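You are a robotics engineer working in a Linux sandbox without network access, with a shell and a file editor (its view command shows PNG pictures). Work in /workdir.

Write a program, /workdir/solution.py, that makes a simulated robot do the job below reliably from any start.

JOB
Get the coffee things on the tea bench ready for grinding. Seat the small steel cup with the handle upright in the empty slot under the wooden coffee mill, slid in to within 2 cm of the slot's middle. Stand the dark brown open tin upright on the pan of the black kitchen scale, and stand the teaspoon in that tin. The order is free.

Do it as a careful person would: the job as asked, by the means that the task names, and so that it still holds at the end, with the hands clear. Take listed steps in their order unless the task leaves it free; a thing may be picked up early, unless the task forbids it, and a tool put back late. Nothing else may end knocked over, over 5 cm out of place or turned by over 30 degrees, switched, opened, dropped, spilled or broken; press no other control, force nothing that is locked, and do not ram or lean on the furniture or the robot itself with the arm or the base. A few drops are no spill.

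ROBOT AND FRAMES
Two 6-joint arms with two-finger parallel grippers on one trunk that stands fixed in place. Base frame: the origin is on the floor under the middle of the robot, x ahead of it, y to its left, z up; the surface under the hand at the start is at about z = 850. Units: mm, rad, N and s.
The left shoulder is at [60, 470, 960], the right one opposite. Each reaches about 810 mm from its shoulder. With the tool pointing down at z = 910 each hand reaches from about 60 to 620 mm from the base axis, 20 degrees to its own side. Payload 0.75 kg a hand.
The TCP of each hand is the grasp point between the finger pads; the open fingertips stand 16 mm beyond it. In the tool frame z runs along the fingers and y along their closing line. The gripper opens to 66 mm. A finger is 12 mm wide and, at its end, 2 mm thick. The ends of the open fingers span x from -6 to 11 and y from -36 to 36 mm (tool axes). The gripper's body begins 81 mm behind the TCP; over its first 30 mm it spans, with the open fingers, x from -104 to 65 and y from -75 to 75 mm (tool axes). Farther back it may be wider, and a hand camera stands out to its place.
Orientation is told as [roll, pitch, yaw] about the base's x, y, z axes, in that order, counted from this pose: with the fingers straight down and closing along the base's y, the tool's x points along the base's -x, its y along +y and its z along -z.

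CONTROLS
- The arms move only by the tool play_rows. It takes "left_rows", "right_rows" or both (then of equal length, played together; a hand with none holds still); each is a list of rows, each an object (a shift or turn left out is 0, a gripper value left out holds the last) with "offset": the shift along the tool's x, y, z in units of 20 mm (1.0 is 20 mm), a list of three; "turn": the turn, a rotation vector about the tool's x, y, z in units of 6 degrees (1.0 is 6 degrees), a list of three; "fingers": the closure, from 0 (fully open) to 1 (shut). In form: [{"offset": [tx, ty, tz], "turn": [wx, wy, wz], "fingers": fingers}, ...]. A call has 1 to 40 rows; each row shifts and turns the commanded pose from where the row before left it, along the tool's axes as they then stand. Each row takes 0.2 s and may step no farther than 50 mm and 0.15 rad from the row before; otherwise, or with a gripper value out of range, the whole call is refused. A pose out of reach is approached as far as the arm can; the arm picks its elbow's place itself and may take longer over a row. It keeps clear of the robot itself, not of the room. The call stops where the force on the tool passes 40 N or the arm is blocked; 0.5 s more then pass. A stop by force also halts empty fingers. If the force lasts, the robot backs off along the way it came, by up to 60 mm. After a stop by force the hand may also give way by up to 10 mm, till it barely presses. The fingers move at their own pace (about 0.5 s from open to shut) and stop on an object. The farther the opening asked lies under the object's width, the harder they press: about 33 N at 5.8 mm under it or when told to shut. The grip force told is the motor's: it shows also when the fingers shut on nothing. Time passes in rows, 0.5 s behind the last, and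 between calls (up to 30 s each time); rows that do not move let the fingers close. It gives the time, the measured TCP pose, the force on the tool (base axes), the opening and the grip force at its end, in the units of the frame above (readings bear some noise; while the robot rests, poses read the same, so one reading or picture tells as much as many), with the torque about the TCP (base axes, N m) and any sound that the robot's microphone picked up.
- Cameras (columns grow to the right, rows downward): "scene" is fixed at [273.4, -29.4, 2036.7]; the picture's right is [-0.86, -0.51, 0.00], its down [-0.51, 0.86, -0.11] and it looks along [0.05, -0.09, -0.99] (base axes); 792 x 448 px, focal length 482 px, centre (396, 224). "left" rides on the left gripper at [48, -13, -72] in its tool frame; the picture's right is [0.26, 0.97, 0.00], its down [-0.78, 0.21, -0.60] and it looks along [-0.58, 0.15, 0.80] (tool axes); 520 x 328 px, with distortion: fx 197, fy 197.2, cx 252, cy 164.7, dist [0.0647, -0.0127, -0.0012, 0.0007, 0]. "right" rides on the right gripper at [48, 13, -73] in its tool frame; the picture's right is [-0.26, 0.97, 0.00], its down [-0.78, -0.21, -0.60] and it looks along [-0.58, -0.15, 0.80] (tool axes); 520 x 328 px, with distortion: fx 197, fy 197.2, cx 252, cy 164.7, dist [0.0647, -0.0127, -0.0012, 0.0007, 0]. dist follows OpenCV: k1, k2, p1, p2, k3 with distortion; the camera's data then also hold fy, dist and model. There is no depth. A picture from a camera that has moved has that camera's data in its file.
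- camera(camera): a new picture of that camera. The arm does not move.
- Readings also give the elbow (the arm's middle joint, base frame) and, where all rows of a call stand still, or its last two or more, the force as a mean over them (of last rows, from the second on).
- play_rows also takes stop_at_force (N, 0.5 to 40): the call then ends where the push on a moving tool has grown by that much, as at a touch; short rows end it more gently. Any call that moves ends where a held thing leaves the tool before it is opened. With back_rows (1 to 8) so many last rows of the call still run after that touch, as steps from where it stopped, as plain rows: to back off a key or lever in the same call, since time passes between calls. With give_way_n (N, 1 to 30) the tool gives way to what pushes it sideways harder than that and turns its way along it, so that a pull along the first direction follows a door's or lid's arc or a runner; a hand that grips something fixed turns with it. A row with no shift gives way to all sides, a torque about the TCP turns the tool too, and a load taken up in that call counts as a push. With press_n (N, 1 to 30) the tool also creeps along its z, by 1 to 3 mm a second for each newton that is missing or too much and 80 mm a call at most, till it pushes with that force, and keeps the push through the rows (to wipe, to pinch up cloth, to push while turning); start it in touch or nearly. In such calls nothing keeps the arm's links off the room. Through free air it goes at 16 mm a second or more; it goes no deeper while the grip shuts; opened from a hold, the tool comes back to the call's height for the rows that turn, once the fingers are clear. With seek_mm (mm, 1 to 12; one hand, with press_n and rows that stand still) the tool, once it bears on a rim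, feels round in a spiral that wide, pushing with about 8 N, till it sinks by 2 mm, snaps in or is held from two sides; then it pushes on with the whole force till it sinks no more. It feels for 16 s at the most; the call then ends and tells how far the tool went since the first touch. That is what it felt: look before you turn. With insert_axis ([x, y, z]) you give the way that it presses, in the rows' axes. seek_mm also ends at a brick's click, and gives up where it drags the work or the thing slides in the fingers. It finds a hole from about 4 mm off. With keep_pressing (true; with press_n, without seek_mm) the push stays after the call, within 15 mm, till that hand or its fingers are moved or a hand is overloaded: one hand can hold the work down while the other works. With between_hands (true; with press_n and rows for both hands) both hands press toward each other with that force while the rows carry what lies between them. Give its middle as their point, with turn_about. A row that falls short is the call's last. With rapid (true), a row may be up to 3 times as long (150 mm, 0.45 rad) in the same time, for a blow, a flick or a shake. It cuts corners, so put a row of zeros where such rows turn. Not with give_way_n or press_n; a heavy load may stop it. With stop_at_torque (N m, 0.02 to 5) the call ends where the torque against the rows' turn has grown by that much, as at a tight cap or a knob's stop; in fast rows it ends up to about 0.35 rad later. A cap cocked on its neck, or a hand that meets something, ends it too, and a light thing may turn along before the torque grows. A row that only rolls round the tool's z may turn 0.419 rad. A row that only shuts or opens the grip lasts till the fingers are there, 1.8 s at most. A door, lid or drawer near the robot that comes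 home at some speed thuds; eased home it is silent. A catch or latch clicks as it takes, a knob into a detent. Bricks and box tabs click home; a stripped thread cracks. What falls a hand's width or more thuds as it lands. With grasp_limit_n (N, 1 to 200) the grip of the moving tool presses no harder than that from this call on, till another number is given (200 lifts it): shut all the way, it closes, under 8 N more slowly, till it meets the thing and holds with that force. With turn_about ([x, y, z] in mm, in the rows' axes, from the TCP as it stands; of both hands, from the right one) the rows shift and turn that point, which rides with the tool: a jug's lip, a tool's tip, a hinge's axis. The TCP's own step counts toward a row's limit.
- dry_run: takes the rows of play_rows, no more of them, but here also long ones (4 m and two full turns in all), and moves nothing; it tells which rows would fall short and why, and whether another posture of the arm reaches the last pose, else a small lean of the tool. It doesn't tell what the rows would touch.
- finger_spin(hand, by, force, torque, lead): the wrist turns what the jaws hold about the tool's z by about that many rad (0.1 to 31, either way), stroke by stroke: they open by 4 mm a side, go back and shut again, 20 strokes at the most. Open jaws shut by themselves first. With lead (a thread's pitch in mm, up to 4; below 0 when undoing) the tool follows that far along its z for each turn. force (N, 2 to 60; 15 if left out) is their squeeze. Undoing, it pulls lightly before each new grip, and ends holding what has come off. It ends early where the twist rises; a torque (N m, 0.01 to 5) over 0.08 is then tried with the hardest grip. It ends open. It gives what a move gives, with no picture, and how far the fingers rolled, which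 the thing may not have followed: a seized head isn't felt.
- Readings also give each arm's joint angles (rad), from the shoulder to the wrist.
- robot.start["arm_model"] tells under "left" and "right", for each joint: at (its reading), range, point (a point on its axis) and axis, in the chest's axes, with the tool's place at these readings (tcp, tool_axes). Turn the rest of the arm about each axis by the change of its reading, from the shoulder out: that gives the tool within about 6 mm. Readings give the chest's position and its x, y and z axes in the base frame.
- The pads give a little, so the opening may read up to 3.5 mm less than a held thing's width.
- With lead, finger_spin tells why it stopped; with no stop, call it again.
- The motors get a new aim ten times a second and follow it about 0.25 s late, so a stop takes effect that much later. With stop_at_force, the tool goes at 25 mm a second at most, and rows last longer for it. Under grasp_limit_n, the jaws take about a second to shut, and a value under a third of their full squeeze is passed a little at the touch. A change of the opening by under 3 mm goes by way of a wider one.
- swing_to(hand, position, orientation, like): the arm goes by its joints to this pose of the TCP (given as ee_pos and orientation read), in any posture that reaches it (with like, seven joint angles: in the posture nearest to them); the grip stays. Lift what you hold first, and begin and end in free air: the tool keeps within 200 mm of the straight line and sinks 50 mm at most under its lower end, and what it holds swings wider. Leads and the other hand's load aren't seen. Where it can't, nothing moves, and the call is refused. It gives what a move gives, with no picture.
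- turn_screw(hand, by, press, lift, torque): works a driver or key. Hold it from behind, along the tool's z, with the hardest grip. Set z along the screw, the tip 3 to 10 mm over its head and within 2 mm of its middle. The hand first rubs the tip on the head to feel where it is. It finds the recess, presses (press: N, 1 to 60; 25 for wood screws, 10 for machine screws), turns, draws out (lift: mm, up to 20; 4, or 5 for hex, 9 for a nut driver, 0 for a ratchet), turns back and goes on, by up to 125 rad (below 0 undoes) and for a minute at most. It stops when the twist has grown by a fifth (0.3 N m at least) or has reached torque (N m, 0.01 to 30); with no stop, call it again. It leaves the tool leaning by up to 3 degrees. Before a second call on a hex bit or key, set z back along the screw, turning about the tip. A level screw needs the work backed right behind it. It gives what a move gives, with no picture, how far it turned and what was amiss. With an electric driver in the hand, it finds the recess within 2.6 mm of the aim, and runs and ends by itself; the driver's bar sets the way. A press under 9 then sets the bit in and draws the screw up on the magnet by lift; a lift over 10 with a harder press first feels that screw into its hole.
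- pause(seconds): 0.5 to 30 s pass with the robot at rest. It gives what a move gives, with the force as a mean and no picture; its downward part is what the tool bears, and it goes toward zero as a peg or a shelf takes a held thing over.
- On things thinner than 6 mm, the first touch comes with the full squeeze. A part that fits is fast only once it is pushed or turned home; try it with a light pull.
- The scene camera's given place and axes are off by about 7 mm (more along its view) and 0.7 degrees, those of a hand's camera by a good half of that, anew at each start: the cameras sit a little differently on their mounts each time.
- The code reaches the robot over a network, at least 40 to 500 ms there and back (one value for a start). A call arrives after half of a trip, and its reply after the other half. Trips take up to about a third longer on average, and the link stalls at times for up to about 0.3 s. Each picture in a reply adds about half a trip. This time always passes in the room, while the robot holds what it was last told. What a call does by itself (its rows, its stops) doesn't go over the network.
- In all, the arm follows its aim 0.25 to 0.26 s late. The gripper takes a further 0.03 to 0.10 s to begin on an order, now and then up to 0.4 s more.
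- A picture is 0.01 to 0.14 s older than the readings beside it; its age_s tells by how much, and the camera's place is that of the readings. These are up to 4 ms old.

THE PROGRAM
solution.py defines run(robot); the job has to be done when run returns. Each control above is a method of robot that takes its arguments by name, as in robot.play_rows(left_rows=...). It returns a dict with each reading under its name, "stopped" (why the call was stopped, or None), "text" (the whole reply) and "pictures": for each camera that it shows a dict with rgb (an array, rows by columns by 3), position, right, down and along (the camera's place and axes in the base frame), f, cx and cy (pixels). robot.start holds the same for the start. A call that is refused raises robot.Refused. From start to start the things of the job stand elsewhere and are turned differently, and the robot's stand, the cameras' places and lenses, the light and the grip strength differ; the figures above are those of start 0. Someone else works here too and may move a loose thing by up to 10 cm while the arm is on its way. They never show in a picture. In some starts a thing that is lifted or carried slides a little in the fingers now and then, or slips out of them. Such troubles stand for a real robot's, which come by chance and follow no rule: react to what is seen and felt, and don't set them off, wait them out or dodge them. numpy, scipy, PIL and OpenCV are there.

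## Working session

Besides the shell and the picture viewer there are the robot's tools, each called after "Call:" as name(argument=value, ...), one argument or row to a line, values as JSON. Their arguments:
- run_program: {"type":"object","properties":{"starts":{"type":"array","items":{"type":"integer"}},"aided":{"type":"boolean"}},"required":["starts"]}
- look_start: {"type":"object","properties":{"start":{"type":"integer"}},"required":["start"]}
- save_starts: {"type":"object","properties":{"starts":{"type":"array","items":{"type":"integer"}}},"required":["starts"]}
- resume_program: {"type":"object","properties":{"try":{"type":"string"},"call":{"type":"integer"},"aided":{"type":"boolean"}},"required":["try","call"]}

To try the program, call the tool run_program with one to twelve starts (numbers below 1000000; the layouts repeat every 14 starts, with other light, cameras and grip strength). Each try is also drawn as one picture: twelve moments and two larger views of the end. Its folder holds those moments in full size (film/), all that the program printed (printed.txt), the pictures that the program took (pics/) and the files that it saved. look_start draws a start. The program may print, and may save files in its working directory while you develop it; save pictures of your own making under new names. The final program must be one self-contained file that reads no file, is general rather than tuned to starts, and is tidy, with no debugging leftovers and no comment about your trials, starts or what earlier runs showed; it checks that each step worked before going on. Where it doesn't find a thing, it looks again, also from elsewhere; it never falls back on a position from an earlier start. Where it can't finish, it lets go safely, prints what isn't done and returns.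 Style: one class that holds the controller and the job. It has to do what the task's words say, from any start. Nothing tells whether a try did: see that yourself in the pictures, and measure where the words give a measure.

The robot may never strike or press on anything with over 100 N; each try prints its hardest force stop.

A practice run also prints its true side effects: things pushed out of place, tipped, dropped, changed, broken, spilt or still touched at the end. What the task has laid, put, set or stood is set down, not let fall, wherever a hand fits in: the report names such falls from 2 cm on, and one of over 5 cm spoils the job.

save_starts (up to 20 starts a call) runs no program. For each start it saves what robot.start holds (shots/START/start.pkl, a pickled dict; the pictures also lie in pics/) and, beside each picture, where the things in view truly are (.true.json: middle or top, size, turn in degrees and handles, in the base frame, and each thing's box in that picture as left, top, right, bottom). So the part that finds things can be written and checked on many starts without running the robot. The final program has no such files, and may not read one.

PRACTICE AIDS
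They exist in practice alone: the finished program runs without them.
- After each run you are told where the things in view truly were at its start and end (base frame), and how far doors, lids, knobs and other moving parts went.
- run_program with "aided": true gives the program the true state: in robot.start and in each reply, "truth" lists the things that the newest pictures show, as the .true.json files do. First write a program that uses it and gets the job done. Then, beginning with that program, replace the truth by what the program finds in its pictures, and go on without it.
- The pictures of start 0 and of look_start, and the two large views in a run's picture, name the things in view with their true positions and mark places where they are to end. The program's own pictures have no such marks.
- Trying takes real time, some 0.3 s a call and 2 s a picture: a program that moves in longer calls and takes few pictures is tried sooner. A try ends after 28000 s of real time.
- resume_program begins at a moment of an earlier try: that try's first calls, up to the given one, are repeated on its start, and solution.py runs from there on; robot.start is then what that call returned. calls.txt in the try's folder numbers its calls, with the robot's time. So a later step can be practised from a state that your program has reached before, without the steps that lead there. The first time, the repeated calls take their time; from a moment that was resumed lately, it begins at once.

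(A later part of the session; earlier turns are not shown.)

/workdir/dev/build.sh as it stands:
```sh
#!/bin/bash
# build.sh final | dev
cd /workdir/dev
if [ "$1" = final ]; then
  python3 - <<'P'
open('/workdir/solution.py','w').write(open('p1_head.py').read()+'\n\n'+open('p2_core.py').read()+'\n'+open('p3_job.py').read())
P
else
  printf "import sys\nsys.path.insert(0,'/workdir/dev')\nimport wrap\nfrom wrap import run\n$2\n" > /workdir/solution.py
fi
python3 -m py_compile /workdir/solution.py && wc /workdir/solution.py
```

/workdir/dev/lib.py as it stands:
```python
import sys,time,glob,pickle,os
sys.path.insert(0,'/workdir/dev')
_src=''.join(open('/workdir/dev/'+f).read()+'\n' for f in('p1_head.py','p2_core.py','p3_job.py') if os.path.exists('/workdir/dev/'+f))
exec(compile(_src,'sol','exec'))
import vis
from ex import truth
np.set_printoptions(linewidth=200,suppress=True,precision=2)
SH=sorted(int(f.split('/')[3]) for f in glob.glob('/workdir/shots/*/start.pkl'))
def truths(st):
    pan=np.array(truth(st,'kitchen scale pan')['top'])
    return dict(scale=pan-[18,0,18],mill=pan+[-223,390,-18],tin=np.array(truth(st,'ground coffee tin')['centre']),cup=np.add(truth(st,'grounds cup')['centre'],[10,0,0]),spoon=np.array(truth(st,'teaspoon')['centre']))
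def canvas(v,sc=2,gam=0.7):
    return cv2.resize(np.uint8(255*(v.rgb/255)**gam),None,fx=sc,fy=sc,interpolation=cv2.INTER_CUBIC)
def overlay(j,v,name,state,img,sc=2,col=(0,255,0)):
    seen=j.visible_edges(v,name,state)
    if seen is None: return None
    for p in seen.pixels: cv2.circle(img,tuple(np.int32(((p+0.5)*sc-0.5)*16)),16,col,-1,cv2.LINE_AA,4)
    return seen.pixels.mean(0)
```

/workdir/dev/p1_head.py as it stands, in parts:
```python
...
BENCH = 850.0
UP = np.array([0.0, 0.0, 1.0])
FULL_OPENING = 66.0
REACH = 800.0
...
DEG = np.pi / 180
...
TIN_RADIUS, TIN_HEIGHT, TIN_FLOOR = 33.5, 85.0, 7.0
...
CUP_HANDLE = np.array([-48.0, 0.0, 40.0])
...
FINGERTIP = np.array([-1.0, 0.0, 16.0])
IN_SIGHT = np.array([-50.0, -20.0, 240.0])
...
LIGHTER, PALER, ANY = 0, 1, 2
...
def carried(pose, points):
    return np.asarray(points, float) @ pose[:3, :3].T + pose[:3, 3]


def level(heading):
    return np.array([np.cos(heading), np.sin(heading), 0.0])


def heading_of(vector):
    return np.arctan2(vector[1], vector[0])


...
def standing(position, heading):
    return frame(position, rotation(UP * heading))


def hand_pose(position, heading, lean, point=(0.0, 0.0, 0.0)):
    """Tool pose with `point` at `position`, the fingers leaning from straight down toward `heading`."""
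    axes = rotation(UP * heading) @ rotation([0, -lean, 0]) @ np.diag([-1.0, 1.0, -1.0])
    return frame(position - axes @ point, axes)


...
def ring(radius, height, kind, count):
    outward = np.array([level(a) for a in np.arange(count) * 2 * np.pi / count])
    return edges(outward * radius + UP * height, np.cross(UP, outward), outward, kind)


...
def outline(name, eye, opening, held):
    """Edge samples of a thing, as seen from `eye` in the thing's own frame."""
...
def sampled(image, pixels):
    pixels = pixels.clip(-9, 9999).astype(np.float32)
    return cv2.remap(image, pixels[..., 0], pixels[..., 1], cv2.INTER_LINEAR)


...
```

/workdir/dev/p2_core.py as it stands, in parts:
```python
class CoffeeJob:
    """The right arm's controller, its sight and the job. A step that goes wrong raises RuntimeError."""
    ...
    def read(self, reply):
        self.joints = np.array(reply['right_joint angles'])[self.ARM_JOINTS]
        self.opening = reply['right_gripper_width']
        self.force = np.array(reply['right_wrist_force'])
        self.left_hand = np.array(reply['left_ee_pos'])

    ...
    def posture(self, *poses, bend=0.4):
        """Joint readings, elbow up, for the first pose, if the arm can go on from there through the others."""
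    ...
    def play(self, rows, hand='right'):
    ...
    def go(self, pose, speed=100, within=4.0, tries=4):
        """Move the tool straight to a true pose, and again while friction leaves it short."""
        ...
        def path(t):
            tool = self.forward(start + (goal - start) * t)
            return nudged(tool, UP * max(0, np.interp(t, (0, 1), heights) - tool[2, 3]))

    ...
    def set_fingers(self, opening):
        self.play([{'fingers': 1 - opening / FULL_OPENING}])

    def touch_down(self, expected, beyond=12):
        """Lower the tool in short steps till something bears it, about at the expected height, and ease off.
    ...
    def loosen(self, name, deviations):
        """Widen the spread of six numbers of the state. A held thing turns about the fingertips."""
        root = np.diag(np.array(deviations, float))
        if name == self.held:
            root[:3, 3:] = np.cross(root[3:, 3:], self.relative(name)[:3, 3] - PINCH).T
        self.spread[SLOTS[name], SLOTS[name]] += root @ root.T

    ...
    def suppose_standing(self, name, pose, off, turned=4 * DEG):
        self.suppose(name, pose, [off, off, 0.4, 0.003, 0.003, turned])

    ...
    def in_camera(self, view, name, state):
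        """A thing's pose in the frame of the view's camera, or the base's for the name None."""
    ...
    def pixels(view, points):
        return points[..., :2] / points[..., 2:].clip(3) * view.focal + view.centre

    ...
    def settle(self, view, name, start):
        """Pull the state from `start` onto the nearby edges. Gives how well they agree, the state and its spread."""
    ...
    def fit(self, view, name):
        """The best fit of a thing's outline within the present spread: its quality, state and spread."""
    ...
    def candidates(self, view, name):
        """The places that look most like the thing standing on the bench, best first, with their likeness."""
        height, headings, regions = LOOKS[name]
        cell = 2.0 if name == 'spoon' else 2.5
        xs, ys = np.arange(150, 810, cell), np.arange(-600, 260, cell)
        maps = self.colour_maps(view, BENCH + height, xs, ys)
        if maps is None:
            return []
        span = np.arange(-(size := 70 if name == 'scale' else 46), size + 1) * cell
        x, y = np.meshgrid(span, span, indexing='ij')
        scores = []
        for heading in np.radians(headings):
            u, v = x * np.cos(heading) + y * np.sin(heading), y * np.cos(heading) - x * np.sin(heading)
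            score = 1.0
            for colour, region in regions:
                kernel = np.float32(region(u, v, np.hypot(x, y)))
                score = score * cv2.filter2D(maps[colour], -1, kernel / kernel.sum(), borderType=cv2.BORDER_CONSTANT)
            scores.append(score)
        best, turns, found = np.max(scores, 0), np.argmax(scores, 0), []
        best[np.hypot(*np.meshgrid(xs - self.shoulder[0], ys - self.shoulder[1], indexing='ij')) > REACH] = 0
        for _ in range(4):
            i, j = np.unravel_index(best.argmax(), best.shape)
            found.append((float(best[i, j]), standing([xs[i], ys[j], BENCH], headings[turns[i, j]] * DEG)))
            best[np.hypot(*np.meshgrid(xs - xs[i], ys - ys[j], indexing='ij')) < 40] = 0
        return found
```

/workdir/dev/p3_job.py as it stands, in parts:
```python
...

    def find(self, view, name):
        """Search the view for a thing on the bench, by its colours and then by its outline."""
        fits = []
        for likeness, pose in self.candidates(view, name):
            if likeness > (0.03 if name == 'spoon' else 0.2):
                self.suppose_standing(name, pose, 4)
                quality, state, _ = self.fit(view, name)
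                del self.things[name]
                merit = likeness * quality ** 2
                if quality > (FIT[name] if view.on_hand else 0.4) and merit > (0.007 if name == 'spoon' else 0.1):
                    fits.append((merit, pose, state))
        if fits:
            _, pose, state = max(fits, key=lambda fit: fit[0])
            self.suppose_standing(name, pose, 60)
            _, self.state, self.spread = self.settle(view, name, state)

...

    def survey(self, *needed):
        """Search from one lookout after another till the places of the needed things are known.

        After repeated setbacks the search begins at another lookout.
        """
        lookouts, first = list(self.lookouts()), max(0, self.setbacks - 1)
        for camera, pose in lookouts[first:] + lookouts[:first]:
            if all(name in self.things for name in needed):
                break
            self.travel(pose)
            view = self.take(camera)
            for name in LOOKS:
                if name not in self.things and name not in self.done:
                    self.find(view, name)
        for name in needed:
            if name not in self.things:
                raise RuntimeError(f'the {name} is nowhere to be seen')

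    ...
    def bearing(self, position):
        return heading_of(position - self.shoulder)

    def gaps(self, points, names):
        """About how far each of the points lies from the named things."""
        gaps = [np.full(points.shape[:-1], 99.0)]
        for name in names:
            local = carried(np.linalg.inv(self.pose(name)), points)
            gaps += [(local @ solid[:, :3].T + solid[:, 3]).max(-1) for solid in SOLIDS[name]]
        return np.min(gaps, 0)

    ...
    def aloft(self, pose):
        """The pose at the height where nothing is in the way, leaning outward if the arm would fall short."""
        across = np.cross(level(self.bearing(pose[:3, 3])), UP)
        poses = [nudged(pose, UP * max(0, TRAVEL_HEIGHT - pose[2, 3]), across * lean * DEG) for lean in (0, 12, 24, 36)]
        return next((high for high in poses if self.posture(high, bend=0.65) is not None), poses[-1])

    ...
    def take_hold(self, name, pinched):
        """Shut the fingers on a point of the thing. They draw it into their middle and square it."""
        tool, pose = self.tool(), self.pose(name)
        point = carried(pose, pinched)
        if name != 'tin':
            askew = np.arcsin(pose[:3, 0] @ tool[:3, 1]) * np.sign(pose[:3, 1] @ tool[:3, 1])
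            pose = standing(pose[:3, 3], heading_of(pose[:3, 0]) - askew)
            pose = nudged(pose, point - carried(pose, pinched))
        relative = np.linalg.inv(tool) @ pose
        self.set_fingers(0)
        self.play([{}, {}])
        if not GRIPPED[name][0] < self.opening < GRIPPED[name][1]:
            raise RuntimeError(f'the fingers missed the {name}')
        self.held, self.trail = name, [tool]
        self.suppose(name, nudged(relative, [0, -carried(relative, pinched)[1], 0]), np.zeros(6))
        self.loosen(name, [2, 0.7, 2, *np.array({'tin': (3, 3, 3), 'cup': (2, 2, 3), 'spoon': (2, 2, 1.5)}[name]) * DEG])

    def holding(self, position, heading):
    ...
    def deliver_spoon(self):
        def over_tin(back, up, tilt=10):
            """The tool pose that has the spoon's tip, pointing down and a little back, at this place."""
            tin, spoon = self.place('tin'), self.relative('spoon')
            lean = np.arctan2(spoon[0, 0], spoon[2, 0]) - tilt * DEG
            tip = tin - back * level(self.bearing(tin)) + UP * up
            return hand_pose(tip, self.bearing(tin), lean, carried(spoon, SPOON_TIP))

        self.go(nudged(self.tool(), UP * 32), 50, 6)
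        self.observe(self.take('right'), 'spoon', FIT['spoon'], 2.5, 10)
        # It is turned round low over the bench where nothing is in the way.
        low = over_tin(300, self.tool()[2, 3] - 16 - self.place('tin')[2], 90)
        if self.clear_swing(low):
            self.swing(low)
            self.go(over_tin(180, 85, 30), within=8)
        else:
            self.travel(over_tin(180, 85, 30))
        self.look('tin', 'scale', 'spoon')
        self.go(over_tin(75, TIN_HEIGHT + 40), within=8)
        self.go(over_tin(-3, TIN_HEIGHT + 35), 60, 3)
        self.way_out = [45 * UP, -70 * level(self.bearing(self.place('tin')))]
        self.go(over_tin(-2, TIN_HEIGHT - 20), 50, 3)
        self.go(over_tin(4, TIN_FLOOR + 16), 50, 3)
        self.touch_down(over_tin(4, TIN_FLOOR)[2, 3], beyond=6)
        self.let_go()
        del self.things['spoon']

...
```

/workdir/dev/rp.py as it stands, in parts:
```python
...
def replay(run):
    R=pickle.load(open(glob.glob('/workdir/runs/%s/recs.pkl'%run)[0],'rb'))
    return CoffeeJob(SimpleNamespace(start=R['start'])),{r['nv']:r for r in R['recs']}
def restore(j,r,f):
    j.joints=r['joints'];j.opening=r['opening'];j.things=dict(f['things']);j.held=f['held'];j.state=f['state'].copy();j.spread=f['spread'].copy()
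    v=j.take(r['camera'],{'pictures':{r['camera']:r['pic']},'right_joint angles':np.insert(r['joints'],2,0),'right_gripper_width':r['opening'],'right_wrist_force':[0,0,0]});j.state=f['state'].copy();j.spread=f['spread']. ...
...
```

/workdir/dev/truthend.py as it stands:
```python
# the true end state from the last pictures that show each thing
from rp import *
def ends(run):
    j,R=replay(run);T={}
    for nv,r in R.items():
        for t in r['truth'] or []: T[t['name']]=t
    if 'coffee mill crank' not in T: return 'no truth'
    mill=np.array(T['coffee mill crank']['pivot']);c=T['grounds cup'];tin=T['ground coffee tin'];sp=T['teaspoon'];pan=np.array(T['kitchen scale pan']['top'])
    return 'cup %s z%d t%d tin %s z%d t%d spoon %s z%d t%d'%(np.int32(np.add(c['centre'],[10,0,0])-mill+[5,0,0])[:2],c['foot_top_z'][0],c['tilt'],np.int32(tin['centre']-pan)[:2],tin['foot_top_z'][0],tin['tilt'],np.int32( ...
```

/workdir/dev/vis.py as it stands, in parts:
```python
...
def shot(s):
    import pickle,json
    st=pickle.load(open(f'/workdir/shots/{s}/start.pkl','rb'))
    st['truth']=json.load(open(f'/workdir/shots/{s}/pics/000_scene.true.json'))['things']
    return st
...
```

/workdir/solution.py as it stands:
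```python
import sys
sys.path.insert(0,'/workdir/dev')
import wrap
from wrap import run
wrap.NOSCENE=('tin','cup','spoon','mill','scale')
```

View /tmp/a.png

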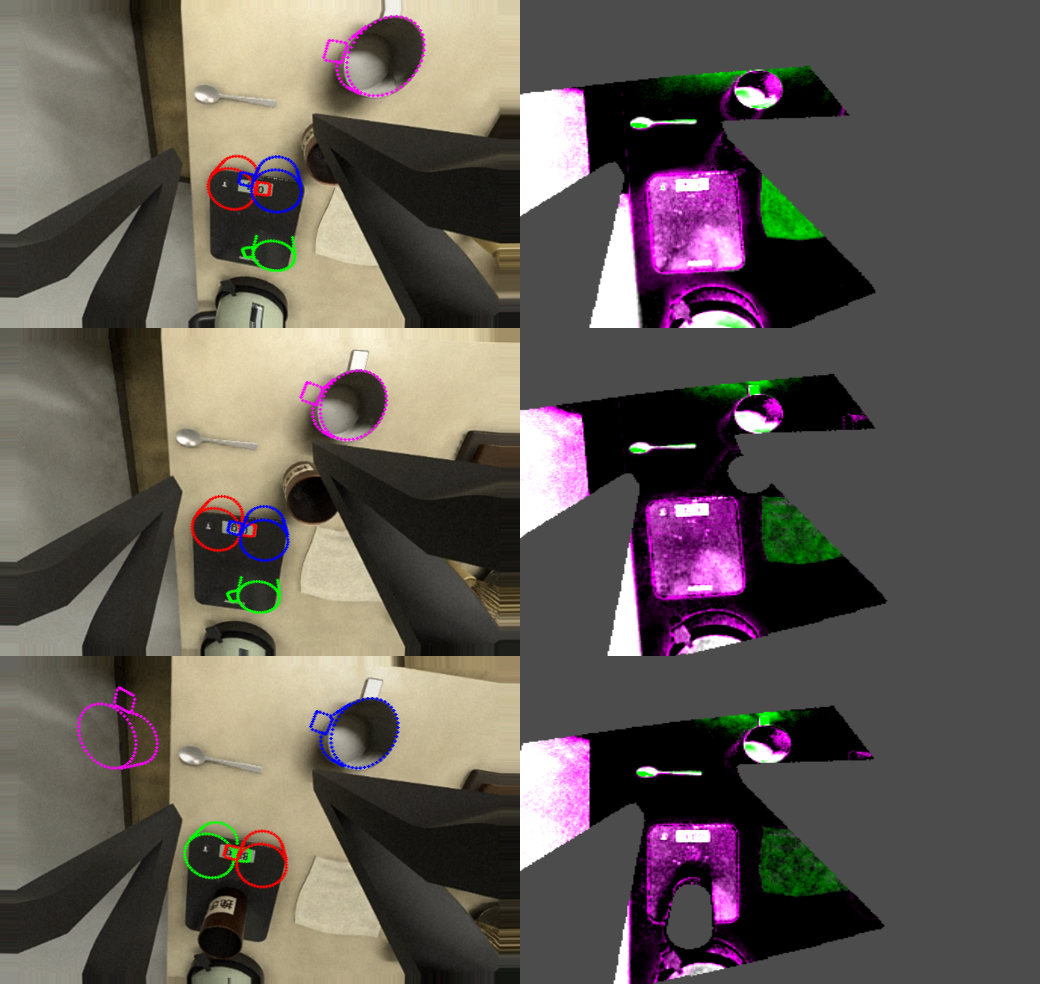

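```bash
cd /workdir/dev; python3 - <<'E'
p=open('p3_job.py').read()
old=p[p.index("    def find(self, view, name):"):p.index("    def survey(self")]
new='''    def turnings(self, view, name, pose):
        """The poses worth trying at a place. From close by, only the outline tells where the cup's handle is."""
        if name != 'cup' or not view.on_hand:
            return [pose]
        around = carried(self.in_camera(view, None, self.state) @ pose, ring(55, CUP_HANDLE[2], ANY, 12)[:, :3])
        whole = sampled(view.clear, self.pixels(view, around)[:, None]).all()
        return [standing(pose[:3, 3], heading * DEG) for heading in range(0, 360, 24) if whole]

    def find(self, view, name):
        """Search the view for a thing on the bench, by its colours and then by its outline."""
        fits, faint = [], name == 'spoon'
        for likeness, place in self.candidates(view, name):
            for pose in self.turnings(view, name, place) if likeness > (0.03 if faint else 0.15) else []:
                self.suppose_standing(name, pose, *((9, 9 * DEG) if view.on_hand else (4, 4 * DEG)))
                quality, state, _ = self.fit(view, name)
                del self.things[name]
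                merit = likeness * quality ** 2
                if quality > 0.62 if view.on_hand else quality > 0.4 and merit > (0.007 if faint else 0.1):
                    fits.append((merit, pose, state))
        if fits:
            _, pose, state = max(fits, key=lambda fit: fit[0])
            self.suppose_standing(name, pose, 60, 9 * DEG)
            _, self.state, self.spread = self.settle(view, name, state)

    def lookouts(self):
        """Cameras to search with, and poses that keep the hand out of their way or carry them over the bench."""
        yield 'scene', hand_pose(np.array([280.0, -490.0, 1120.0]), -15 * DEG, 0)
        yield 'scene', hand_pose(np.array([130.0, -200.0, 1120.0]), 70 * DEG, 0)
        for x, y in ((400, -300), (300, -150), (440, -110), (560, -220), (300, -380), (480, -440), (300, 60)):
            spot = np.array([x, y, BENCH])
            poses = [hand_pose(spot, self.bearing(spot), lean * DEG, IN_SIGHT) for lean in (-15, 5, 25)]
            yield 'right', next((pose for pose in poses if self.posture(pose) is not None), poses[-1])

'''
p=p.replace(old,new)
p=p.replace("""        self.loosen(name, [2, 0.7, 2, *np.array({'tin': (3, 3, 3), 'cup': (2, 2, 3), 'spoon': (2, 2, 1.5)}[name]) * DEG])
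""","""        turns = {'tin': (3, 3, 3), 'cup': (2, 2, 3), 'spoon': (2, 2, 1.5)}[name]
        self.loosen(name, [2, 0.7, 2, *np.radians(turns)])
""")
open('p3_job.py','w').write(p)
p=open('p2_core.py').read()
p=p.replace("self.play([{'fingers': 1 - opening / FULL_OPENING}])","self.play([{'fingers': max(0.0, 1 - opening / FULL_OPENING)}])")
old=p[p.index("        best, turns, found = np.max(scores, 0)"):]
new='''        best, turns, found = np.max(scores, 0), np.argmax(scores, 0), []
        grid = np.stack([*np.meshgrid(xs, ys, indexing='ij'), np.full(best.shape, BENCH + 8)], -1)
        best[np.linalg.norm((grid - self.shoulder)[..., :2], axis=-1) > REACH] = 0
        best[self.gaps(grid, set(self.things) & {'mill', 'scale'}) < 0] = 0
        for _ in range(4):
            spot = np.unravel_index(best.argmax(), best.shape)
            found.append((float(best[spot]), standing(grid[spot] - 8 * UP, headings[turns[spot]] * DEG)))
            best[np.linalg.norm(grid - grid[spot], axis=-1) < 40] = 0
        return found
'''
p=p.replace(old,new)
open('p2_core.py','w').write(p)
E
cat > t17.py <<'E'
from rp import *
from multiprocessing import Pool
cv2.setNumThreads(1)
run=sys.argv[1];name=sys.argv[2]
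def one(nv):
    j,R=replay(run);r=R[nv];f=[x for x in r['finds'] if x['name']==name][0];v=restore(j,r,f);t=time.time()
    F=[];of=j.fit;j.fit=lambda *a:(F.append(of(*a)),F[-1])[1];j.find(v,name)
    return nv,(j.place(name),np.degrees(heading_of(j.pose(name)[:3,0])).round()) if name in j.things else None,np.sort([f[0] for f in F])[::-1][:6],round(time.time()-t)
with Pool(2) as p:
    for o in p.map(one,list(map(int,sys.argv[3:]))): print(*o)
E
export OMP_NUM_THREADS=1 OPENBLAS_NUM_THREADS=1; python3 t17.py '022*' cup 4 7 18 19 20 21 22 25 32 38 39 45 46 63 71
python3 - <<'E'
import sys;sys.path.insert(0,'/workdir/dev')
from lib import *
j=CoffeeJob(SimpleNamespace(start=vis.shot(0)))
for c,p in j.lookouts(): print(c,p[:3,3],np.degrees(np.arccos(-p[2,2])).round(),j.posture(p) is not None,j.posture(j.aloft(p)) is not None)
E
```

```text
4 None [0.45 0.42 0.41 0.41 0.4  0.4 ] 6
7 None [0.47 0.46 0.46 0.43 0.43 0.43] 4
18 None [0.5  0.49 0.47 0.47 0.46 0.45] 6
19 None [] 1
20 None [] 1
21 None [0.49 0.47 0.45 0.45 0.44 0.44] 6
22 None [] 1
25 None [0.45 0.43 0.42 0.42 0.41 0.41] 3
32 None [0.47 0.44 0.43 0.43 0.42 0.41] 5
38 None [0.49 0.47 0.46 0.46 0.44 0.44] 3
39 None [] 1
45 None [0.48 0.43 0.43 0.41 0.41 0.41] 5
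46 None [] 1
63 None [0.53 0.51 0.51 0.48 0.48 0.47] 5
71 None [0.46 0.46 0.45 0.45 0.44 0.44] 3
scene [ 280. -490. 1120.] 0.0 True True
scene [ 130. -200. 1120.] 0.0 True True
right [ 403.42 -275.93 1094.76] 15.0 True True
right [ 292.29 -126.94 1094.76] 15.0 True True
right [ 374.9  -144.12 1084.73] 5.0 True True
right [ 487.79 -233.74 1084.73] 5.0 True True
right [ 305.92 -356.42 1094.76] 15.0 True True
right [ 408.03 -425.07 1084.73] 5.0 True True
right [ 252.61    3.82 1084.73] 5.0 True True
```

Call:
run_program(
  starts=[4,7],
  aided=true,
)

```text
start 4: the program ran to its end; ended at 362 s after 210 calls; force stops 0; side effects: none; picture: runs/023_start4/film.png
truly, at the start (base frame, mm): grounds cup middle [312.0, -192.0, 878.0], turned -90.0 degrees; ground coffee tin middle [436.0, -221.0, 892.0], turned 63.0 degrees; kitchen scale pan top [633.0, -320.0, 868.0], turned -90.0 degrees; teaspoon middle [384.0, -366.0, 852.0], turned -93.0 degrees; guest cup middle [575.0, 470.0, 882.0], turned -90.0 degrees; kitchen scale tare button middle [529.0, -375.0, 869.0], slid to -0.0 (shut 0.0, open 2.0); tea cup middle [560.0, 310.0, 889.0], turned -90.0 degrees; guest cup middle [575.0, 610.0, 882.0], turned -90.0 degrees; serving tray middle [635.0, 540.0, 859.0], turned -90.0 degrees; wooden saucer middle [685.0, 470.0, 863.0], turned -90.0 degrees; tea cup middle [660.0, 310.0, 889.0], turned -90.0 degrees; kitchen scale middle [615.0, -320.0, 859.0], turned -90.0 degrees; wooden saucer middle [685.0, 610.0, 863.0], turned -90.0 degrees; matcha bowl middle [580.0, 170.0, 885.0], turned -90.0 degrees
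truly, at the end (base frame, mm): grounds cup middle [399.0, 72.0, 890.0], turned -90.0 degrees; coffee mill cup bay top [405.0, 70.0, 862.0], turned -90.0 degrees; ground coffee tin middle [638.0, -325.0, 910.0], turned 47.0 degrees; teaspoon middle [656.0, -321.0, 929.0], turned -171.0 degrees; coffee mill crank middle [410.0, 8.0, 1036.0], turned to 0.0 degrees (shut 0.0, open 360.0); guest cup middle [575.0, 470.0, 882.0], turned -90.0 degrees; coffee mill middle [410.0, 70.0, 927.0], turned -90.0 degrees; tea cup middle [560.0, 310.0, 889.0], turned -90.0 degrees; guest cup middle [575.0, 610.0, 882.0], turned -90.0 degrees; serving tray middle [635.0, 540.0, 859.0], turned -90.0 degrees; wooden saucer middle [685.0, 470.0, 863.0], turned -90.0 degrees; tea cup middle [660.0, 310.0, 889.0], turned -90.0 degrees; bamboo whisk middle [560.0, 55.0, 903.0], turned -90.0 degrees; wooden saucer middle [685.0, 610.0, 863.0], turned -90.0 degrees; matcha bowl middle [580.0, 170.0, 885.0], turned -90.0 degrees
truly, parts that move: kitchen scale tare button slides from 0 (shut) to 2 (open) mm: -0 at the start, -0 to -0 on the way, -0 at the end; coffee mill crank turns from 0 (shut) to 360 (open) degrees: -0 at the start, -0 to -0 on the way, 0 at the end; kettle switch turns from 0 (shut) to 14 (open) degrees: 0 at the start, 0 to 0 on the way, 0 at the end; tea chest top drawer slides from 0 (shut) to 416 (open) mm: 0 at the start, 0 to 0 on the way, 0 at the end; kettle lid turns from 0 (shut) to 82 (open) degrees: -0 at the start, -0 to -0 on the way, -0 at the end
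The coffee things are ready.

start 7: the program ran to its end; ended at 401 s after 255 calls; force stops 0; side effects: none; picture: runs/023_start7/film.png
truly, at the start (base frame, mm): grounds cup middle [418.0, -63.0, 878.0], turned -90.0 degrees; ground coffee tin middle [477.0, -268.0, 892.0], turned -103.0 degrees; kitchen scale pan top [683.0, -320.0, 868.0], turned -90.0 degrees; teaspoon middle [376.0, -236.0, 852.0], turned 81.0 degrees; coffee mill crank middle [460.0, 8.0, 1036.0], turned to -0.0 degrees (shut 0.0, open 360.0); guest cup middle [625.0, 470.0, 882.0], turned -90.0 degrees; tea cup middle [610.0, 310.0, 889.0], turned -90.0 degrees; guest cup middle [625.0, 610.0, 882.0], turned -90.0 degrees; kitchen scale tare button middle [579.0, -375.0, 869.0], slid to -0.0 (shut 0.0, open 2.0); serving tray middle [685.0, 540.0, 859.0], turned -90.0 degrees; tea cup middle [710.0, 310.0, 889.0], turned -90.0 degrees; wooden saucer middle [735.0, 470.0, 863.0], turned -90.0 degrees; coffee mill middle [460.0, 70.0, 927.0], turned -90.0 degrees; kitchen scale middle [665.0, -320.0, 859.0], turned -90.0 degrees; wooden saucer middle [735.0, 610.0, 863.0], turned -90.0 degrees; matcha bowl middle [630.0, 170.0, 885.0], turned -90.0 degrees
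truly, at the end (base frame, mm): grounds cup middle [448.0, 73.0, 890.0], turned -90.0 degrees; coffee mill cup bay top [455.0, 70.0, 862.0], turned -90.0 degrees; ground coffee tin middle [674.0, -328.0, 910.0], turned -116.0 degrees; kitchen scale pan top [683.0, -320.0, 868.0], turned -90.0 degrees; teaspoon middle [689.0, -326.0, 927.0], turned -170.0 degrees; coffee mill crank middle [460.0, 8.0, 1036.0], turned to 0.0 degrees (shut 0.0, open 360.0); guest cup middle [625.0, 470.0, 882.0], turned -90.0 degrees; coffee mill middle [460.0, 70.0, 927.0], turned -90.0 degrees; tea cup middle [610.0, 310.0, 889.0], turned -90.0 degrees; guest cup middle [625.0, 610.0, 882.0], turned -90.0 degrees; serving tray middle [685.0, 540.0, 859.0], turned -90.0 degrees; tea cup middle [710.0, 310.0, 889.0], turned -90.0 degrees; wooden saucer middle [735.0, 470.0, 863.0], turned -90.0 degrees; bamboo whisk middle [610.0, 55.0, 903.0], turned -90.0 degrees; wooden saucer middle [735.0, 610.0, 863.0], turned -90.0 degrees; matcha bowl middle [630.0, 170.0, 885.0], turned -90.0 degrees
truly, parts that move: coffee mill crank turns from 0 (shut) to 360 (open) degrees: -0 at the start, -0 to -0 on the way, 0 at the end; kitchen scale tare button slides from 0 (shut) to 2 (open) mm: -0 at the start, -0 to -0 on the way, -0 at the end; green tea button slides from 0 (shut) to 3 (open) mm: -0 at the start, -0 to -0 on the way, -0 at the end; kettle switch turns from 0 (shut) to 14 (open) degrees: 0 at the start, 0 to 0 on the way, 0 at the end; kettle lid turns from 0 (shut) to 82 (open) degrees: -0 at the start, -0 to -0 on the way, -0 at the end; tea chest top drawer slides from 0 (shut) to 416 (open) mm: 0 at the start, 0 to 0 on the way, 0 at the end
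With the cup, the hand cannot get at the cup.
With the spoon, the arm fell short.
The coffee things are ready.
```

```bash
cd /workdir/dev; python3 rep.py '023*' | cut -c1-600; grep -E "find.*True|recover|fingers 0" ../runs/023_start7/dev.txt | cut -c1-170;  grep -B9 -A8 "recover spoon" ../runs/023_start7/dev.txt | cut -c1-170; grep -B9 -A3 "recover cup" ../runs/023_start7/dev.txt | cut -c1-170
```

```text
023_start4 v4: mill False like [0.08 0.07 0.06 0.06] q [] | v4: cup False like [0.36 0.29 0.16 0.15] q [0.40 0.36 0.41 0.41 0.42 0.42 0.33 0.35 0.36 0.36 0.39 0.37 0.38 0.38 0.44 0.27 0.30 0.29 0.29 0.29 0.25 0.27 0.32 0.29 0.28 0.28 0.29 0.31 0.30 0.25 0.31 0.29 0.27 0.30 0.29 0.24 0.27 0.28 0.32 0.26 0.29 0.29 0.25 0.28 0.27] | w4.1 | td-2.3/12>-2.3/8 | v15: mill False like [0.17 0.16 0.10 0.10] q [0.38 0.37] | v15: cup False like [0.30 0.19 0.14 0.14] q [0.39 0.39 0.38 0.47 0.48 0.41 0.39 0.37 0.37 0.37 0.38 0.39 0.43 0.38 0.38] | w19.1 | td-0.2/8>-0.2/6 | td0.8/14>0.8/9 | w8.3 | td-3.7/9>-
    end cup [4 2] z862 t0 tin [ 5 -5] z868 t0 spoon [18  4] z929 t65
    low tin 0.66@8 scale 0.80@10 tinH 0.66@9 mill 0.79@24 cup 0.76@20 cupH 0.79@24 spoon 0.76@31 spoonH 0.75@35
023_start7 v4: mill False like [0.18 0.15 0.14 0.13] q [0.36 0.36] | v4: cup False like [0.15 0.11 0.11 0.11] q [] | w5.6 | td5.8/6>5.2/4 | v15: mill False like [0.23 0.19 0.18 0.16] q [0.28 0.35 0.34 0.24] | v15: cup False like [0.14 0.13 0.13 0.11] q [] | RECOVER | v21: cup False like [0.15 0.13 0.12 0.11] q [0.30 0.28 0.29 0.27 0.27 0.29 0.28 0.28 0.31 0.30 0.28 0.30 0.32 0.27 0.31] | v22: cup False like [0.63 0.41 0.17 0.14] q [0.38 0.48 0.47 0.43 0.42 0.33 0.33 0.34 0.35 0.36 0.42 0.46 0.47 0.41 0.41] | v23: cup False like [0.41 0.32 0.14 0.09] q [0.36 0.32 0.38 0.31 0.40 0.36 0.33 0.33 0
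    end cup [3 3] z862 t0 tin [-9 -8] z868 t0 spoon [15  2] z927 t62
    low tin 0.73@6 scale 0.64@9 tinH 0.62@11 mill 0.76@35 cup 0.72@40 cupH 0.76@39 spoon 0.67@42 spoonH 0.78@46
8   find scale True [675 -325 850] hd -1 like [0.34 0.25 0.23 0.21] q [0.92 0.69 0.41 0.65]
8   find tin True [480 -269 850] hd -0 like [0.80 0.26 0.22 0.19] q [0.77 0.41 0.38 0.31]
8   find spoon True [378 -235 850] hd 80 like [0.31 0.06 0.01 0.01] q [0.81 0.80]
26 fingers 0 -> 5.6 grip 23.1
63   find mill True [467 75 850] hd -0 like [0.50 0.36 0.32 0.30] q [0.82 0.81 0.41 0.44]
63   find cup True [434 -61 850] hd -82 like [0.54 0.40 0.17 0.12] q [0.74 0.73 0.68 0.74 0.74 0.74 0.70 0.75 0.74 0.74 0.74 0.76 0.77 0.70 0.68 0.40 0.36 0.34 0.28 0.30 
73 == recover cup
118   find cup True [435 -62 850] hd -1 like [0.35 0.14 0.10 0.08] q [0.74 0.70 0.65 0.65 0.66 0.69 0.70 0.72 0.71 0.71 0.70 0.68 0.68 0.67 0.67]
142 fingers 0 -> 19.2 grip 23.5
196 fingers 0 -> 8.4 grip 22.1
230 == recover spoon
207 go [611 -341 1098] calls 2 err [1.9 -0.9 1.0] [0.2 -0.2 -0.3] F [-15 -4 -4] w 8.4 t 329 q45 [-0.01 0.20]
208 go [687 -324 1093] calls 1 err [0.8 0.2 1.4] [-0.3 -0.5 -0.0] F [-20 -4 -6] w 8.4 t 331 q45 [-0.01 0.29]
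210 go [686 -324 1038] calls 2 err [0.0 0.8 -1.4] [0.1 0.1 0.0] F [5 0 5] w 8.4 t 334 q45 [0.00 0.13]
211 go [680 -325 996] calls 1 err [0.3 2.3 1.1] [0.1 -0.1 0.1] F [3 0 6] w 8.4 t 336 q45 [0.02 0.01]
225 touch_down 12.0/7 6.7/7 4.7/7 2.8/6 1.8/7 1.4/6 -0.8/6 -0.8/7 -4.5/6 -5.8/7 -5.0/7 -6.0/7 -5.7/8 -5.6/3
225 == let_go
226 fingers 36 -> 36.4 grip 0.1
228 go [681 -325 1020] calls 2 err [-1.0 1.0 -0.7] [0.2 0.2 -0.0] F [1 2 -8] w 36.4 t 354 q45 [0.21 0.05]
230 go [612 -340 1019] calls 2 err [46.9 8.5 6.7] [-0.2 -0.5 -0.6] F [20 1 -4] w 36.4 t 356 q45 [0.45 0.01]
230 == recover spoon
230 == let_go
231 fingers 36.4 -> 36.4 grip 0.1
231 == inspect tin
232 fingers 66.0 -> 66.1 grip 0.0
233 go [658 -331 1125] calls 1 err [-1.4 0.7 -6.8] [0.1 0.6 0.2] F [0 2 -9] w 66.1 t 360 q45 [-0.01 0.31]
235 go [557 -354 1125] calls 1 err [-0.9 -0.2 0.6] [-0.3 0.2 0.0] F [-22 -5 -14] w 66.1 t 363 q45 [0.00 1.51]
237 go [557 -354 1083] calls 2 err [1.6 0.3 -7.2] [-0.1 0.6 0.2] F [23 6 9] w 66.1 t 366 q45 [0.01 1.33]
238 PIC v47 right
66 go [293 -126 1125] calls 2 err [-0.7 -0.5 -1.0] [-0.0 0.2 -0.1] F [9 12 5] w 66.1 t 104 q45 [0.02 1.97]
68 go [295 75 1125] calls 1 err [-1.4 3.1 -0.0] [0.1 -0.2 0.4] F [-3 -30 -10] w 66.1 t 109 q45 [-1.06 1.50]
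69 go [295 75 960] calls 1 err [-1.7 0.1 4.8] [0.6 -0.2 -0.2] F [-0 5 6] w 66.1 t 112 q45 [-1.03 1.39]
70 PIC v17 right
70   see mill  q 0.93 OK slack 2.5 moved 5.5 at [461 75 850] hd 1 tilt 0.0 dq [0.2 -0.6 0.7 -0.2 -1.8 -1.5] [0.93]
71 go [311 73 920] calls 1 err [0.8 -0.7 -1.1] [0.1 0.4 -0.2] F [-1 5 5] w 66.1 t 114 q45 [-1.06 1.30]
72 PIC v18 right
72   see mill  q 0.92 OK slack 2.5 moved 0.4 at [462 75 850] hd 0 tilt 0.0 dq [0.3 -0.3 0.4 -0.4 -1.7 -1.4] [0.92]
73 fingers 46 -> 45.8 grip 0.1
73 == recover cup
73 == let_go
74 fingers 45.8 -> 45.8 grip 0.2
76 go [312 73 984] calls 2 err [-0.5 -0.0 0.1] [-0.1 0.0 -0.1] F [1 6 -7] w 45.8 t 120 q45 [-1.02 1.39]
```

```bash
cd /workdir/dev; cat > t18.py <<'E'
import glob,re,collections,numpy as np,sys
S=collections.defaultdict(list);Q=[]
for d in [d for a in sys.argv[1:] for d in sorted(glob.glob('/workdir/runs/'+a))]:
    try: L=open(d+'/dev.txt').read().split('\n')
    except OSError: continue
    ph='';k=0;q5=[]
    for l in L:
        m=re.search(r'== (fetch_\w+|deliver_\w+|inspect \w+|recover|see_to)',l)
        if m: ph=m[1];k=0
        if 'PIC' in l: k+=1
        m=re.search(r'see (\w+) (held)? q ([\d.]+) (\w+)',l)
        if m: S[ph,k,m[1]].append(float(m[3]))
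        m=re.search(r'q45 \[(\S+) (\S+)\]',l)
        if m and ph=='deliver_spoon': q5.append(float(m[2]))
    if q5: Q.append(min(q5))
for k in sorted(S): print(k,len(S[k]),np.sort(S[k])[:6],np.median(S[k]).round(2))
print(np.sort(Q))
E
python3 t18.py '013*' '015*' '016_start1*' '016_start2[136789]' '020*' '023*'
python3 - <<'E'
import sys;sys.path.insert(0,'/workdir/dev')
from lib import *
j=CoffeeJob(SimpleNamespace(start=vis.shot(0)));print(j.limits.T)
for x,y in((633,-320),(683,-320),(633,-370),(683,-370)):
  tin=np.array([x,y,868.]);b=j.bearing(tin)
  for tilt in(10,18,22):
    o=[]
    for back,up in((75,125),(-3,120),(10,7),(10,52),(80,97)):
        lean=(78-tilt)*DEG;p=tin-back*level(b)+UP*up+101*(np.cos(tilt*DEG)*UP+np.sin(tilt*DEG)*level(b))
        q=j.posture(hand_pose(p,b,lean,FINGERTIP));o.append(None if q is None else q[[2,4]])
    print(x,y,tilt,*o)
E
```

```text
('deliver_cup', 1, 'cup') 18 [0.74 0.75 0.76 0.77 0.78 0.81] 0.85
('deliver_cup', 2, 'cup') 18 [0.71 0.74 0.75 0.76 0.78 0.79] 0.82
('deliver_cup', 2, 'mill') 18 [0.67 0.68 0.69 0.72 0.74 0.74] 0.76
('deliver_cup', 3, 'cup') 18 [0.71 0.78 0.81 0.84 0.85 0.85] 0.86
('deliver_cup', 3, 'mill') 18 [0.73 0.76 0.77 0.77 0.77 0.78] 0.81
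('deliver_cup', 4, 'cup') 17 [0.77 0.81 0.83 0.83 0.83 0.84] 0.85
('deliver_cup', 4, 'mill') 17 [0.84 0.85 0.86 0.86 0.87 0.87] 0.88
('deliver_cup', 5, 'cup') 17 [0.7  0.74 0.77 0.78 0.78 0.78] 0.8
('deliver_cup', 5, 'mill') 17 [0.86 0.86 0.87 0.88 0.88 0.88] 0.89
('deliver_cup', 6, 'cup') 17 [0.7  0.72 0.74 0.75 0.75 0.76] 0.82
('deliver_cup', 6, 'mill') 17 [0.73 0.76 0.77 0.77 0.79 0.8 ] 0.81
('deliver_spoon', 1, 'spoon') 18 [0.59 0.62 0.63 0.65 0.69 0.7 ] 0.73
('deliver_spoon', 2, 'scale') 16 [0.85 0.85 0.85 0.86 0.87 0.87] 0.88
('deliver_spoon', 2, 'spoon') 17 [0.53 0.66 0.68 0.69 0.7  0.7 ] 0.74
('deliver_spoon', 2, 'tin') 17 [0.64 0.71 0.71 0.73 0.74 0.75] 0.78
('deliver_tin', 1, 'scale') 15 [0.64 0.64 0.65 0.66 0.67 0.72] 0.74
('deliver_tin', 1, 'tin') 17 [0.58 0.63 0.63 0.63 0.64 0.65] 0.66
('deliver_tin', 2, 'scale') 13 [0.53 0.71 0.71 0.71 0.73 0.74] 0.75
('deliver_tin', 2, 'tin') 17 [0.59 0.6  0.61 0.62 0.64 0.66] 0.68
('deliver_tin', 3, 'scale') 4 [0.36 0.48 0.8  0.82] 0.64
('deliver_tin', 3, 'tin') 11 [0.62 0.63 0.65 0.66 0.67 0.68] 0.68
('fetch_cup', 1, 'mill') 17 [0.84 0.86 0.86 0.87 0.87 0.87] 0.88
('fetch_cup', 2, 'mill') 22 [0.86 0.88 0.89 0.9  0.9  0.9 ] 0.92
('fetch_cup', 3, 'cup') 16 [0.75 0.76 0.77 0.77 0.77 0.78] 0.79
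('fetch_cup', 3, 'mill') 5 [0.91 0.91 0.91 0.92 0.92] 0.91
('fetch_cup', 4, 'cup') 21 [0.41 0.46 0.47 0.67 0.71 0.72] 0.76
('fetch_cup', 5, 'cup') 18 [0.45 0.69 0.69 0.72 0.72 0.73] 0.74
('fetch_cup', 6, 'cup') 17 [0.67 0.72 0.73 0.73 0.73 0.75] 0.77
('fetch_cup', 7, 'cup') 4 [0.73 0.75 0.75 0.84] 0.75
('fetch_cup', 10, 'mill') 1 [0.93] 0.93
('fetch_cup', 11, 'mill') 1 [0.93] 0.93
('fetch_cup', 12, 'cup') 1 [0.8] 0.8
('fetch_cup', 13, 'cup') 1 [0.8] 0.8
('fetch_cup', 14, 'cup') 1 [0.75] 0.75
('fetch_cup', 15, 'cup') 1 [0.8] 0.8
('fetch_spoon', 1, 'spoon') 17 [0.6  0.61 0.69 0.69 0.7  0.71] 0.71
('fetch_spoon', 2, 'spoon') 18 [0.55 0.56 0.58 0.6  0.64 0.65] 0.68
('fetch_spoon', 3, 'spoon') 18 [0.54 0.62 0.63 0.64 0.65 0.66] 0.72
('fetch_spoon', 4, 'spoon') 18 [0.62 0.65 0.66 0.67 0.67 0.69] 0.72
('fetch_spoon', 5, 'spoon') 2 [0.63 0.65] 0.64
('fetch_tin', 1, 'scale') 17 [0.81 0.82 0.83 0.84 0.84 0.85] 0.86
('fetch_tin', 1, 'tin') 17 [0.76 0.78 0.79 0.79 0.8  0.8 ] 0.82
('fetch_tin', 2, 'scale') 18 [0.78 0.8  0.8  0.82 0.84 0.85] 0.87
('fetch_tin', 2, 'tin') 18 [0.72 0.73 0.73 0.75 0.75 0.75] 0.79
('fetch_tin', 3, 'scale') 18 [0.74 0.76 0.79 0.8  0.83 0.85] 0.88
('fetch_tin', 3, 'tin') 18 [0.64 0.71 0.72 0.72 0.72 0.73] 0.74
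('fetch_tin', 4, 'scale') 17 [0.55 0.57 0.58 0.59 0.65 0.65] 0.77
('fetch_tin', 4, 'tin') 18 [0.55 0.6  0.63 0.64 0.65 0.65] 0.66
('fetch_tin', 5, 'scale') 1 [0.85] 0.85
('fetch_tin', 5, 'tin') 1 [0.6] 0.6
('inspect cup', 1, 'cup') 34 [0.56 0.58 0.58 0.59 0.61 0.65] 0.71
('inspect cup', 1, 'mill') 34 [0.89 0.9  0.9  0.9  0.91 0.91] 0.92
('inspect tin', 1, 'scale') 69 [0.88 0.88 0.89 0.89 0.89 0.89] 0.91
('inspect tin', 1, 'tin') 69 [0.68 0.68 0.7  0.7  0.72 0.73] 0.77
[-0.2  -0.17 -0.11 -0.1  -0.09 -0.08 -0.07 -0.04 -0.03 -0.01  0.01  0.19
  0.19  0.2   0.23  0.23  0.39]
[[-3.05 -1.82  0.03 -3.05 -1.83 -3.05]
 [ 3.05  1.22  3.11  3.05  2.2   3.05]]
633 -320 10 [1.91 0.08] [1.61 0.14] [ 1.85 -0.22] [ 1.79 -0.09] [ 1.99 -0.01]
633 -320 18 [1.75 0.32] [1.42 0.39] [1.7  0.03] [1.63 0.16] [1.84 0.22]
633 -320 22 [1.67 0.43] [1.31 0.52] [1.62 0.16] [1.54 0.29] [1.76 0.34]
683 -320 10 [1.72 0.12] [1.36 0.22] [ 1.63 -0.13] [ 1.57 -0.01] [1.8  0.03]
683 -320 18 [1.55 0.36] [1.14 0.49] [1.46 0.13] [1.39 0.25] [1.64 0.27]
683 -320 22 [1.45 0.49] [1.   0.64] [1.36 0.26] [1.28 0.39] [1.55 0.39]
633 -370 10 [1.95 0.08] [1.65 0.12] [ 1.9  -0.24] [ 1.84 -0.1 ] [ 2.03 -0.02]
633 -370 18 [1.79 0.31] [1.47 0.37] [1.75 0.01] [1.68 0.15] [1.88 0.21]
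633 -370 22 [1.71 0.42] [1.37 0.5 ] [1.67 0.14] [1.59 0.27] [1.8  0.33]
683 -370 10 [1.76 0.11] [1.42 0.2 ] [ 1.67 -0.15] [ 1.62 -0.02] [1.84 0.02]
683 -370 18 [1.59 0.35] [1.2  0.47] [1.51 0.11] [1.44 0.23] [1.68 0.26]
683 -370 22 [1.5  0.47] [1.07 0.61] [1.42 0.24] [1.34 0.36] [1.59 0.38]
```

```bash
cd /workdir/dev; python3 - <<'E'
p=open('p3_job.py').read()
p=p.replace("def over_tin(back, up, tilt=10):","def over_tin(back, up, tilt=22):")
p=p.replace("""        self.way_out = [45 * UP, -70 * level(self.bearing(self.place('tin')))]
        self.go(over_tin(-2, TIN_HEIGHT - 20), 50, 3)
        self.go(over_tin(4, TIN_FLOOR + 16), 50, 3)
        self.touch_down(over_tin(4, TIN_FLOOR)[2, 3], beyond=6)
""","""        self.way_out = [45 * UP, 45 * UP - 70 * level(self.bearing(self.place('tin')))]
        self.go(over_tin(0, TIN_HEIGHT - 20), 50, 3)
        self.go(over_tin(12, TIN_FLOOR + 16), 50, 3)
        self.touch_down(over_tin(12, TIN_FLOOR)[2, 3], beyond=3)
""")
open('p3_job.py','w').write(p)
E
./build.sh dev
```

```text
 5  9 79 /workdir/solution.py
```

Call:
run_program(
  starts=[1],
  aided=true,
)

```text
start 1: the program ran to its end; ended at 357 s after 224 calls; force stops 1, the hardest at 41 N; side effects: none; picture: runs/024_start1/film.png
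truly, at the start (base frame, mm): grounds cup middle [419.0, -81.0, 878.0], turned -90.0 degrees; ground coffee tin middle [376.0, -248.0, 892.0], turned 108.0 degrees; kitchen scale pan top [683.0, -320.0, 868.0], turned -90.0 degrees; teaspoon middle [352.0, -389.0, 852.0], turned -18.0 degrees; kitchen scale tare button middle [579.0, -375.0, 869.0], slid to -0.0 (shut 0.0, open 2.0); coffee mill crank middle [460.0, 8.0, 1036.0], turned to -0.0 degrees (shut 0.0, open 360.0); kitchen scale middle [665.0, -320.0, 859.0], turned -90.0 degrees; guest cup middle [625.0, 470.0, 882.0], turned -90.0 degrees; tea cup middle [610.0, 310.0, 889.0], turned -90.0 degrees
truly, at the end (base frame, mm): grounds cup middle [449.0, 73.0, 890.0], turned -90.0 degrees; coffee mill cup bay top [455.0, 70.0, 862.0], turned -90.0 degrees; ground coffee tin middle [672.0, -323.0, 910.0], turned 88.0 degrees; kitchen scale pan top [683.0, -320.0, 868.0], turned -90.0 degrees; teaspoon middle [687.0, -323.0, 927.0], turned -165.0 degrees; coffee mill crank middle [460.0, 8.0, 1036.0], turned to -0.0 degrees (shut 0.0, open 360.0); coffee mill middle [460.0, 70.0, 927.0], turned -90.0 degrees; guest cup middle [625.0, 470.0, 882.0], turned -90.0 degrees; tea cup middle [610.0, 310.0, 889.0], turned -90.0 degrees
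truly, parts that move: kitchen scale tare button slides from 0 (shut) to 2 (open) mm: -0 at the start, -0 to -0 on the way, -0 at the end; coffee mill crank turns from 0 (shut) to 360 (open) degrees: -0 at the start, -0 to -0 on the way, -0 at the end; tea chest top drawer slides from 0 (shut) to 416 (open) mm: 0 at the start, 0 to 0 on the way, 0 at the end; kettle switch turns from 0 (shut) to 14 (open) degrees: 0 at the start, 0 to 0 on the way, 0 at the end; kettle lid turns from 0 (shut) to 82 (open) degrees: -0 at the start, -0 to -0 on the way, -0 at the end; tea chest second drawer slides from 0 (shut) to 416 (open) mm: 0 at the start, 0 to 0 on the way, 0 at the end
With the spoon, a move was stopped (stopped in row 1 (right hand): the force on the tool passed its limit at 41 N (the readings are from after the stop); the commanded pose is now the measured one).
The coffee things are ready.
```

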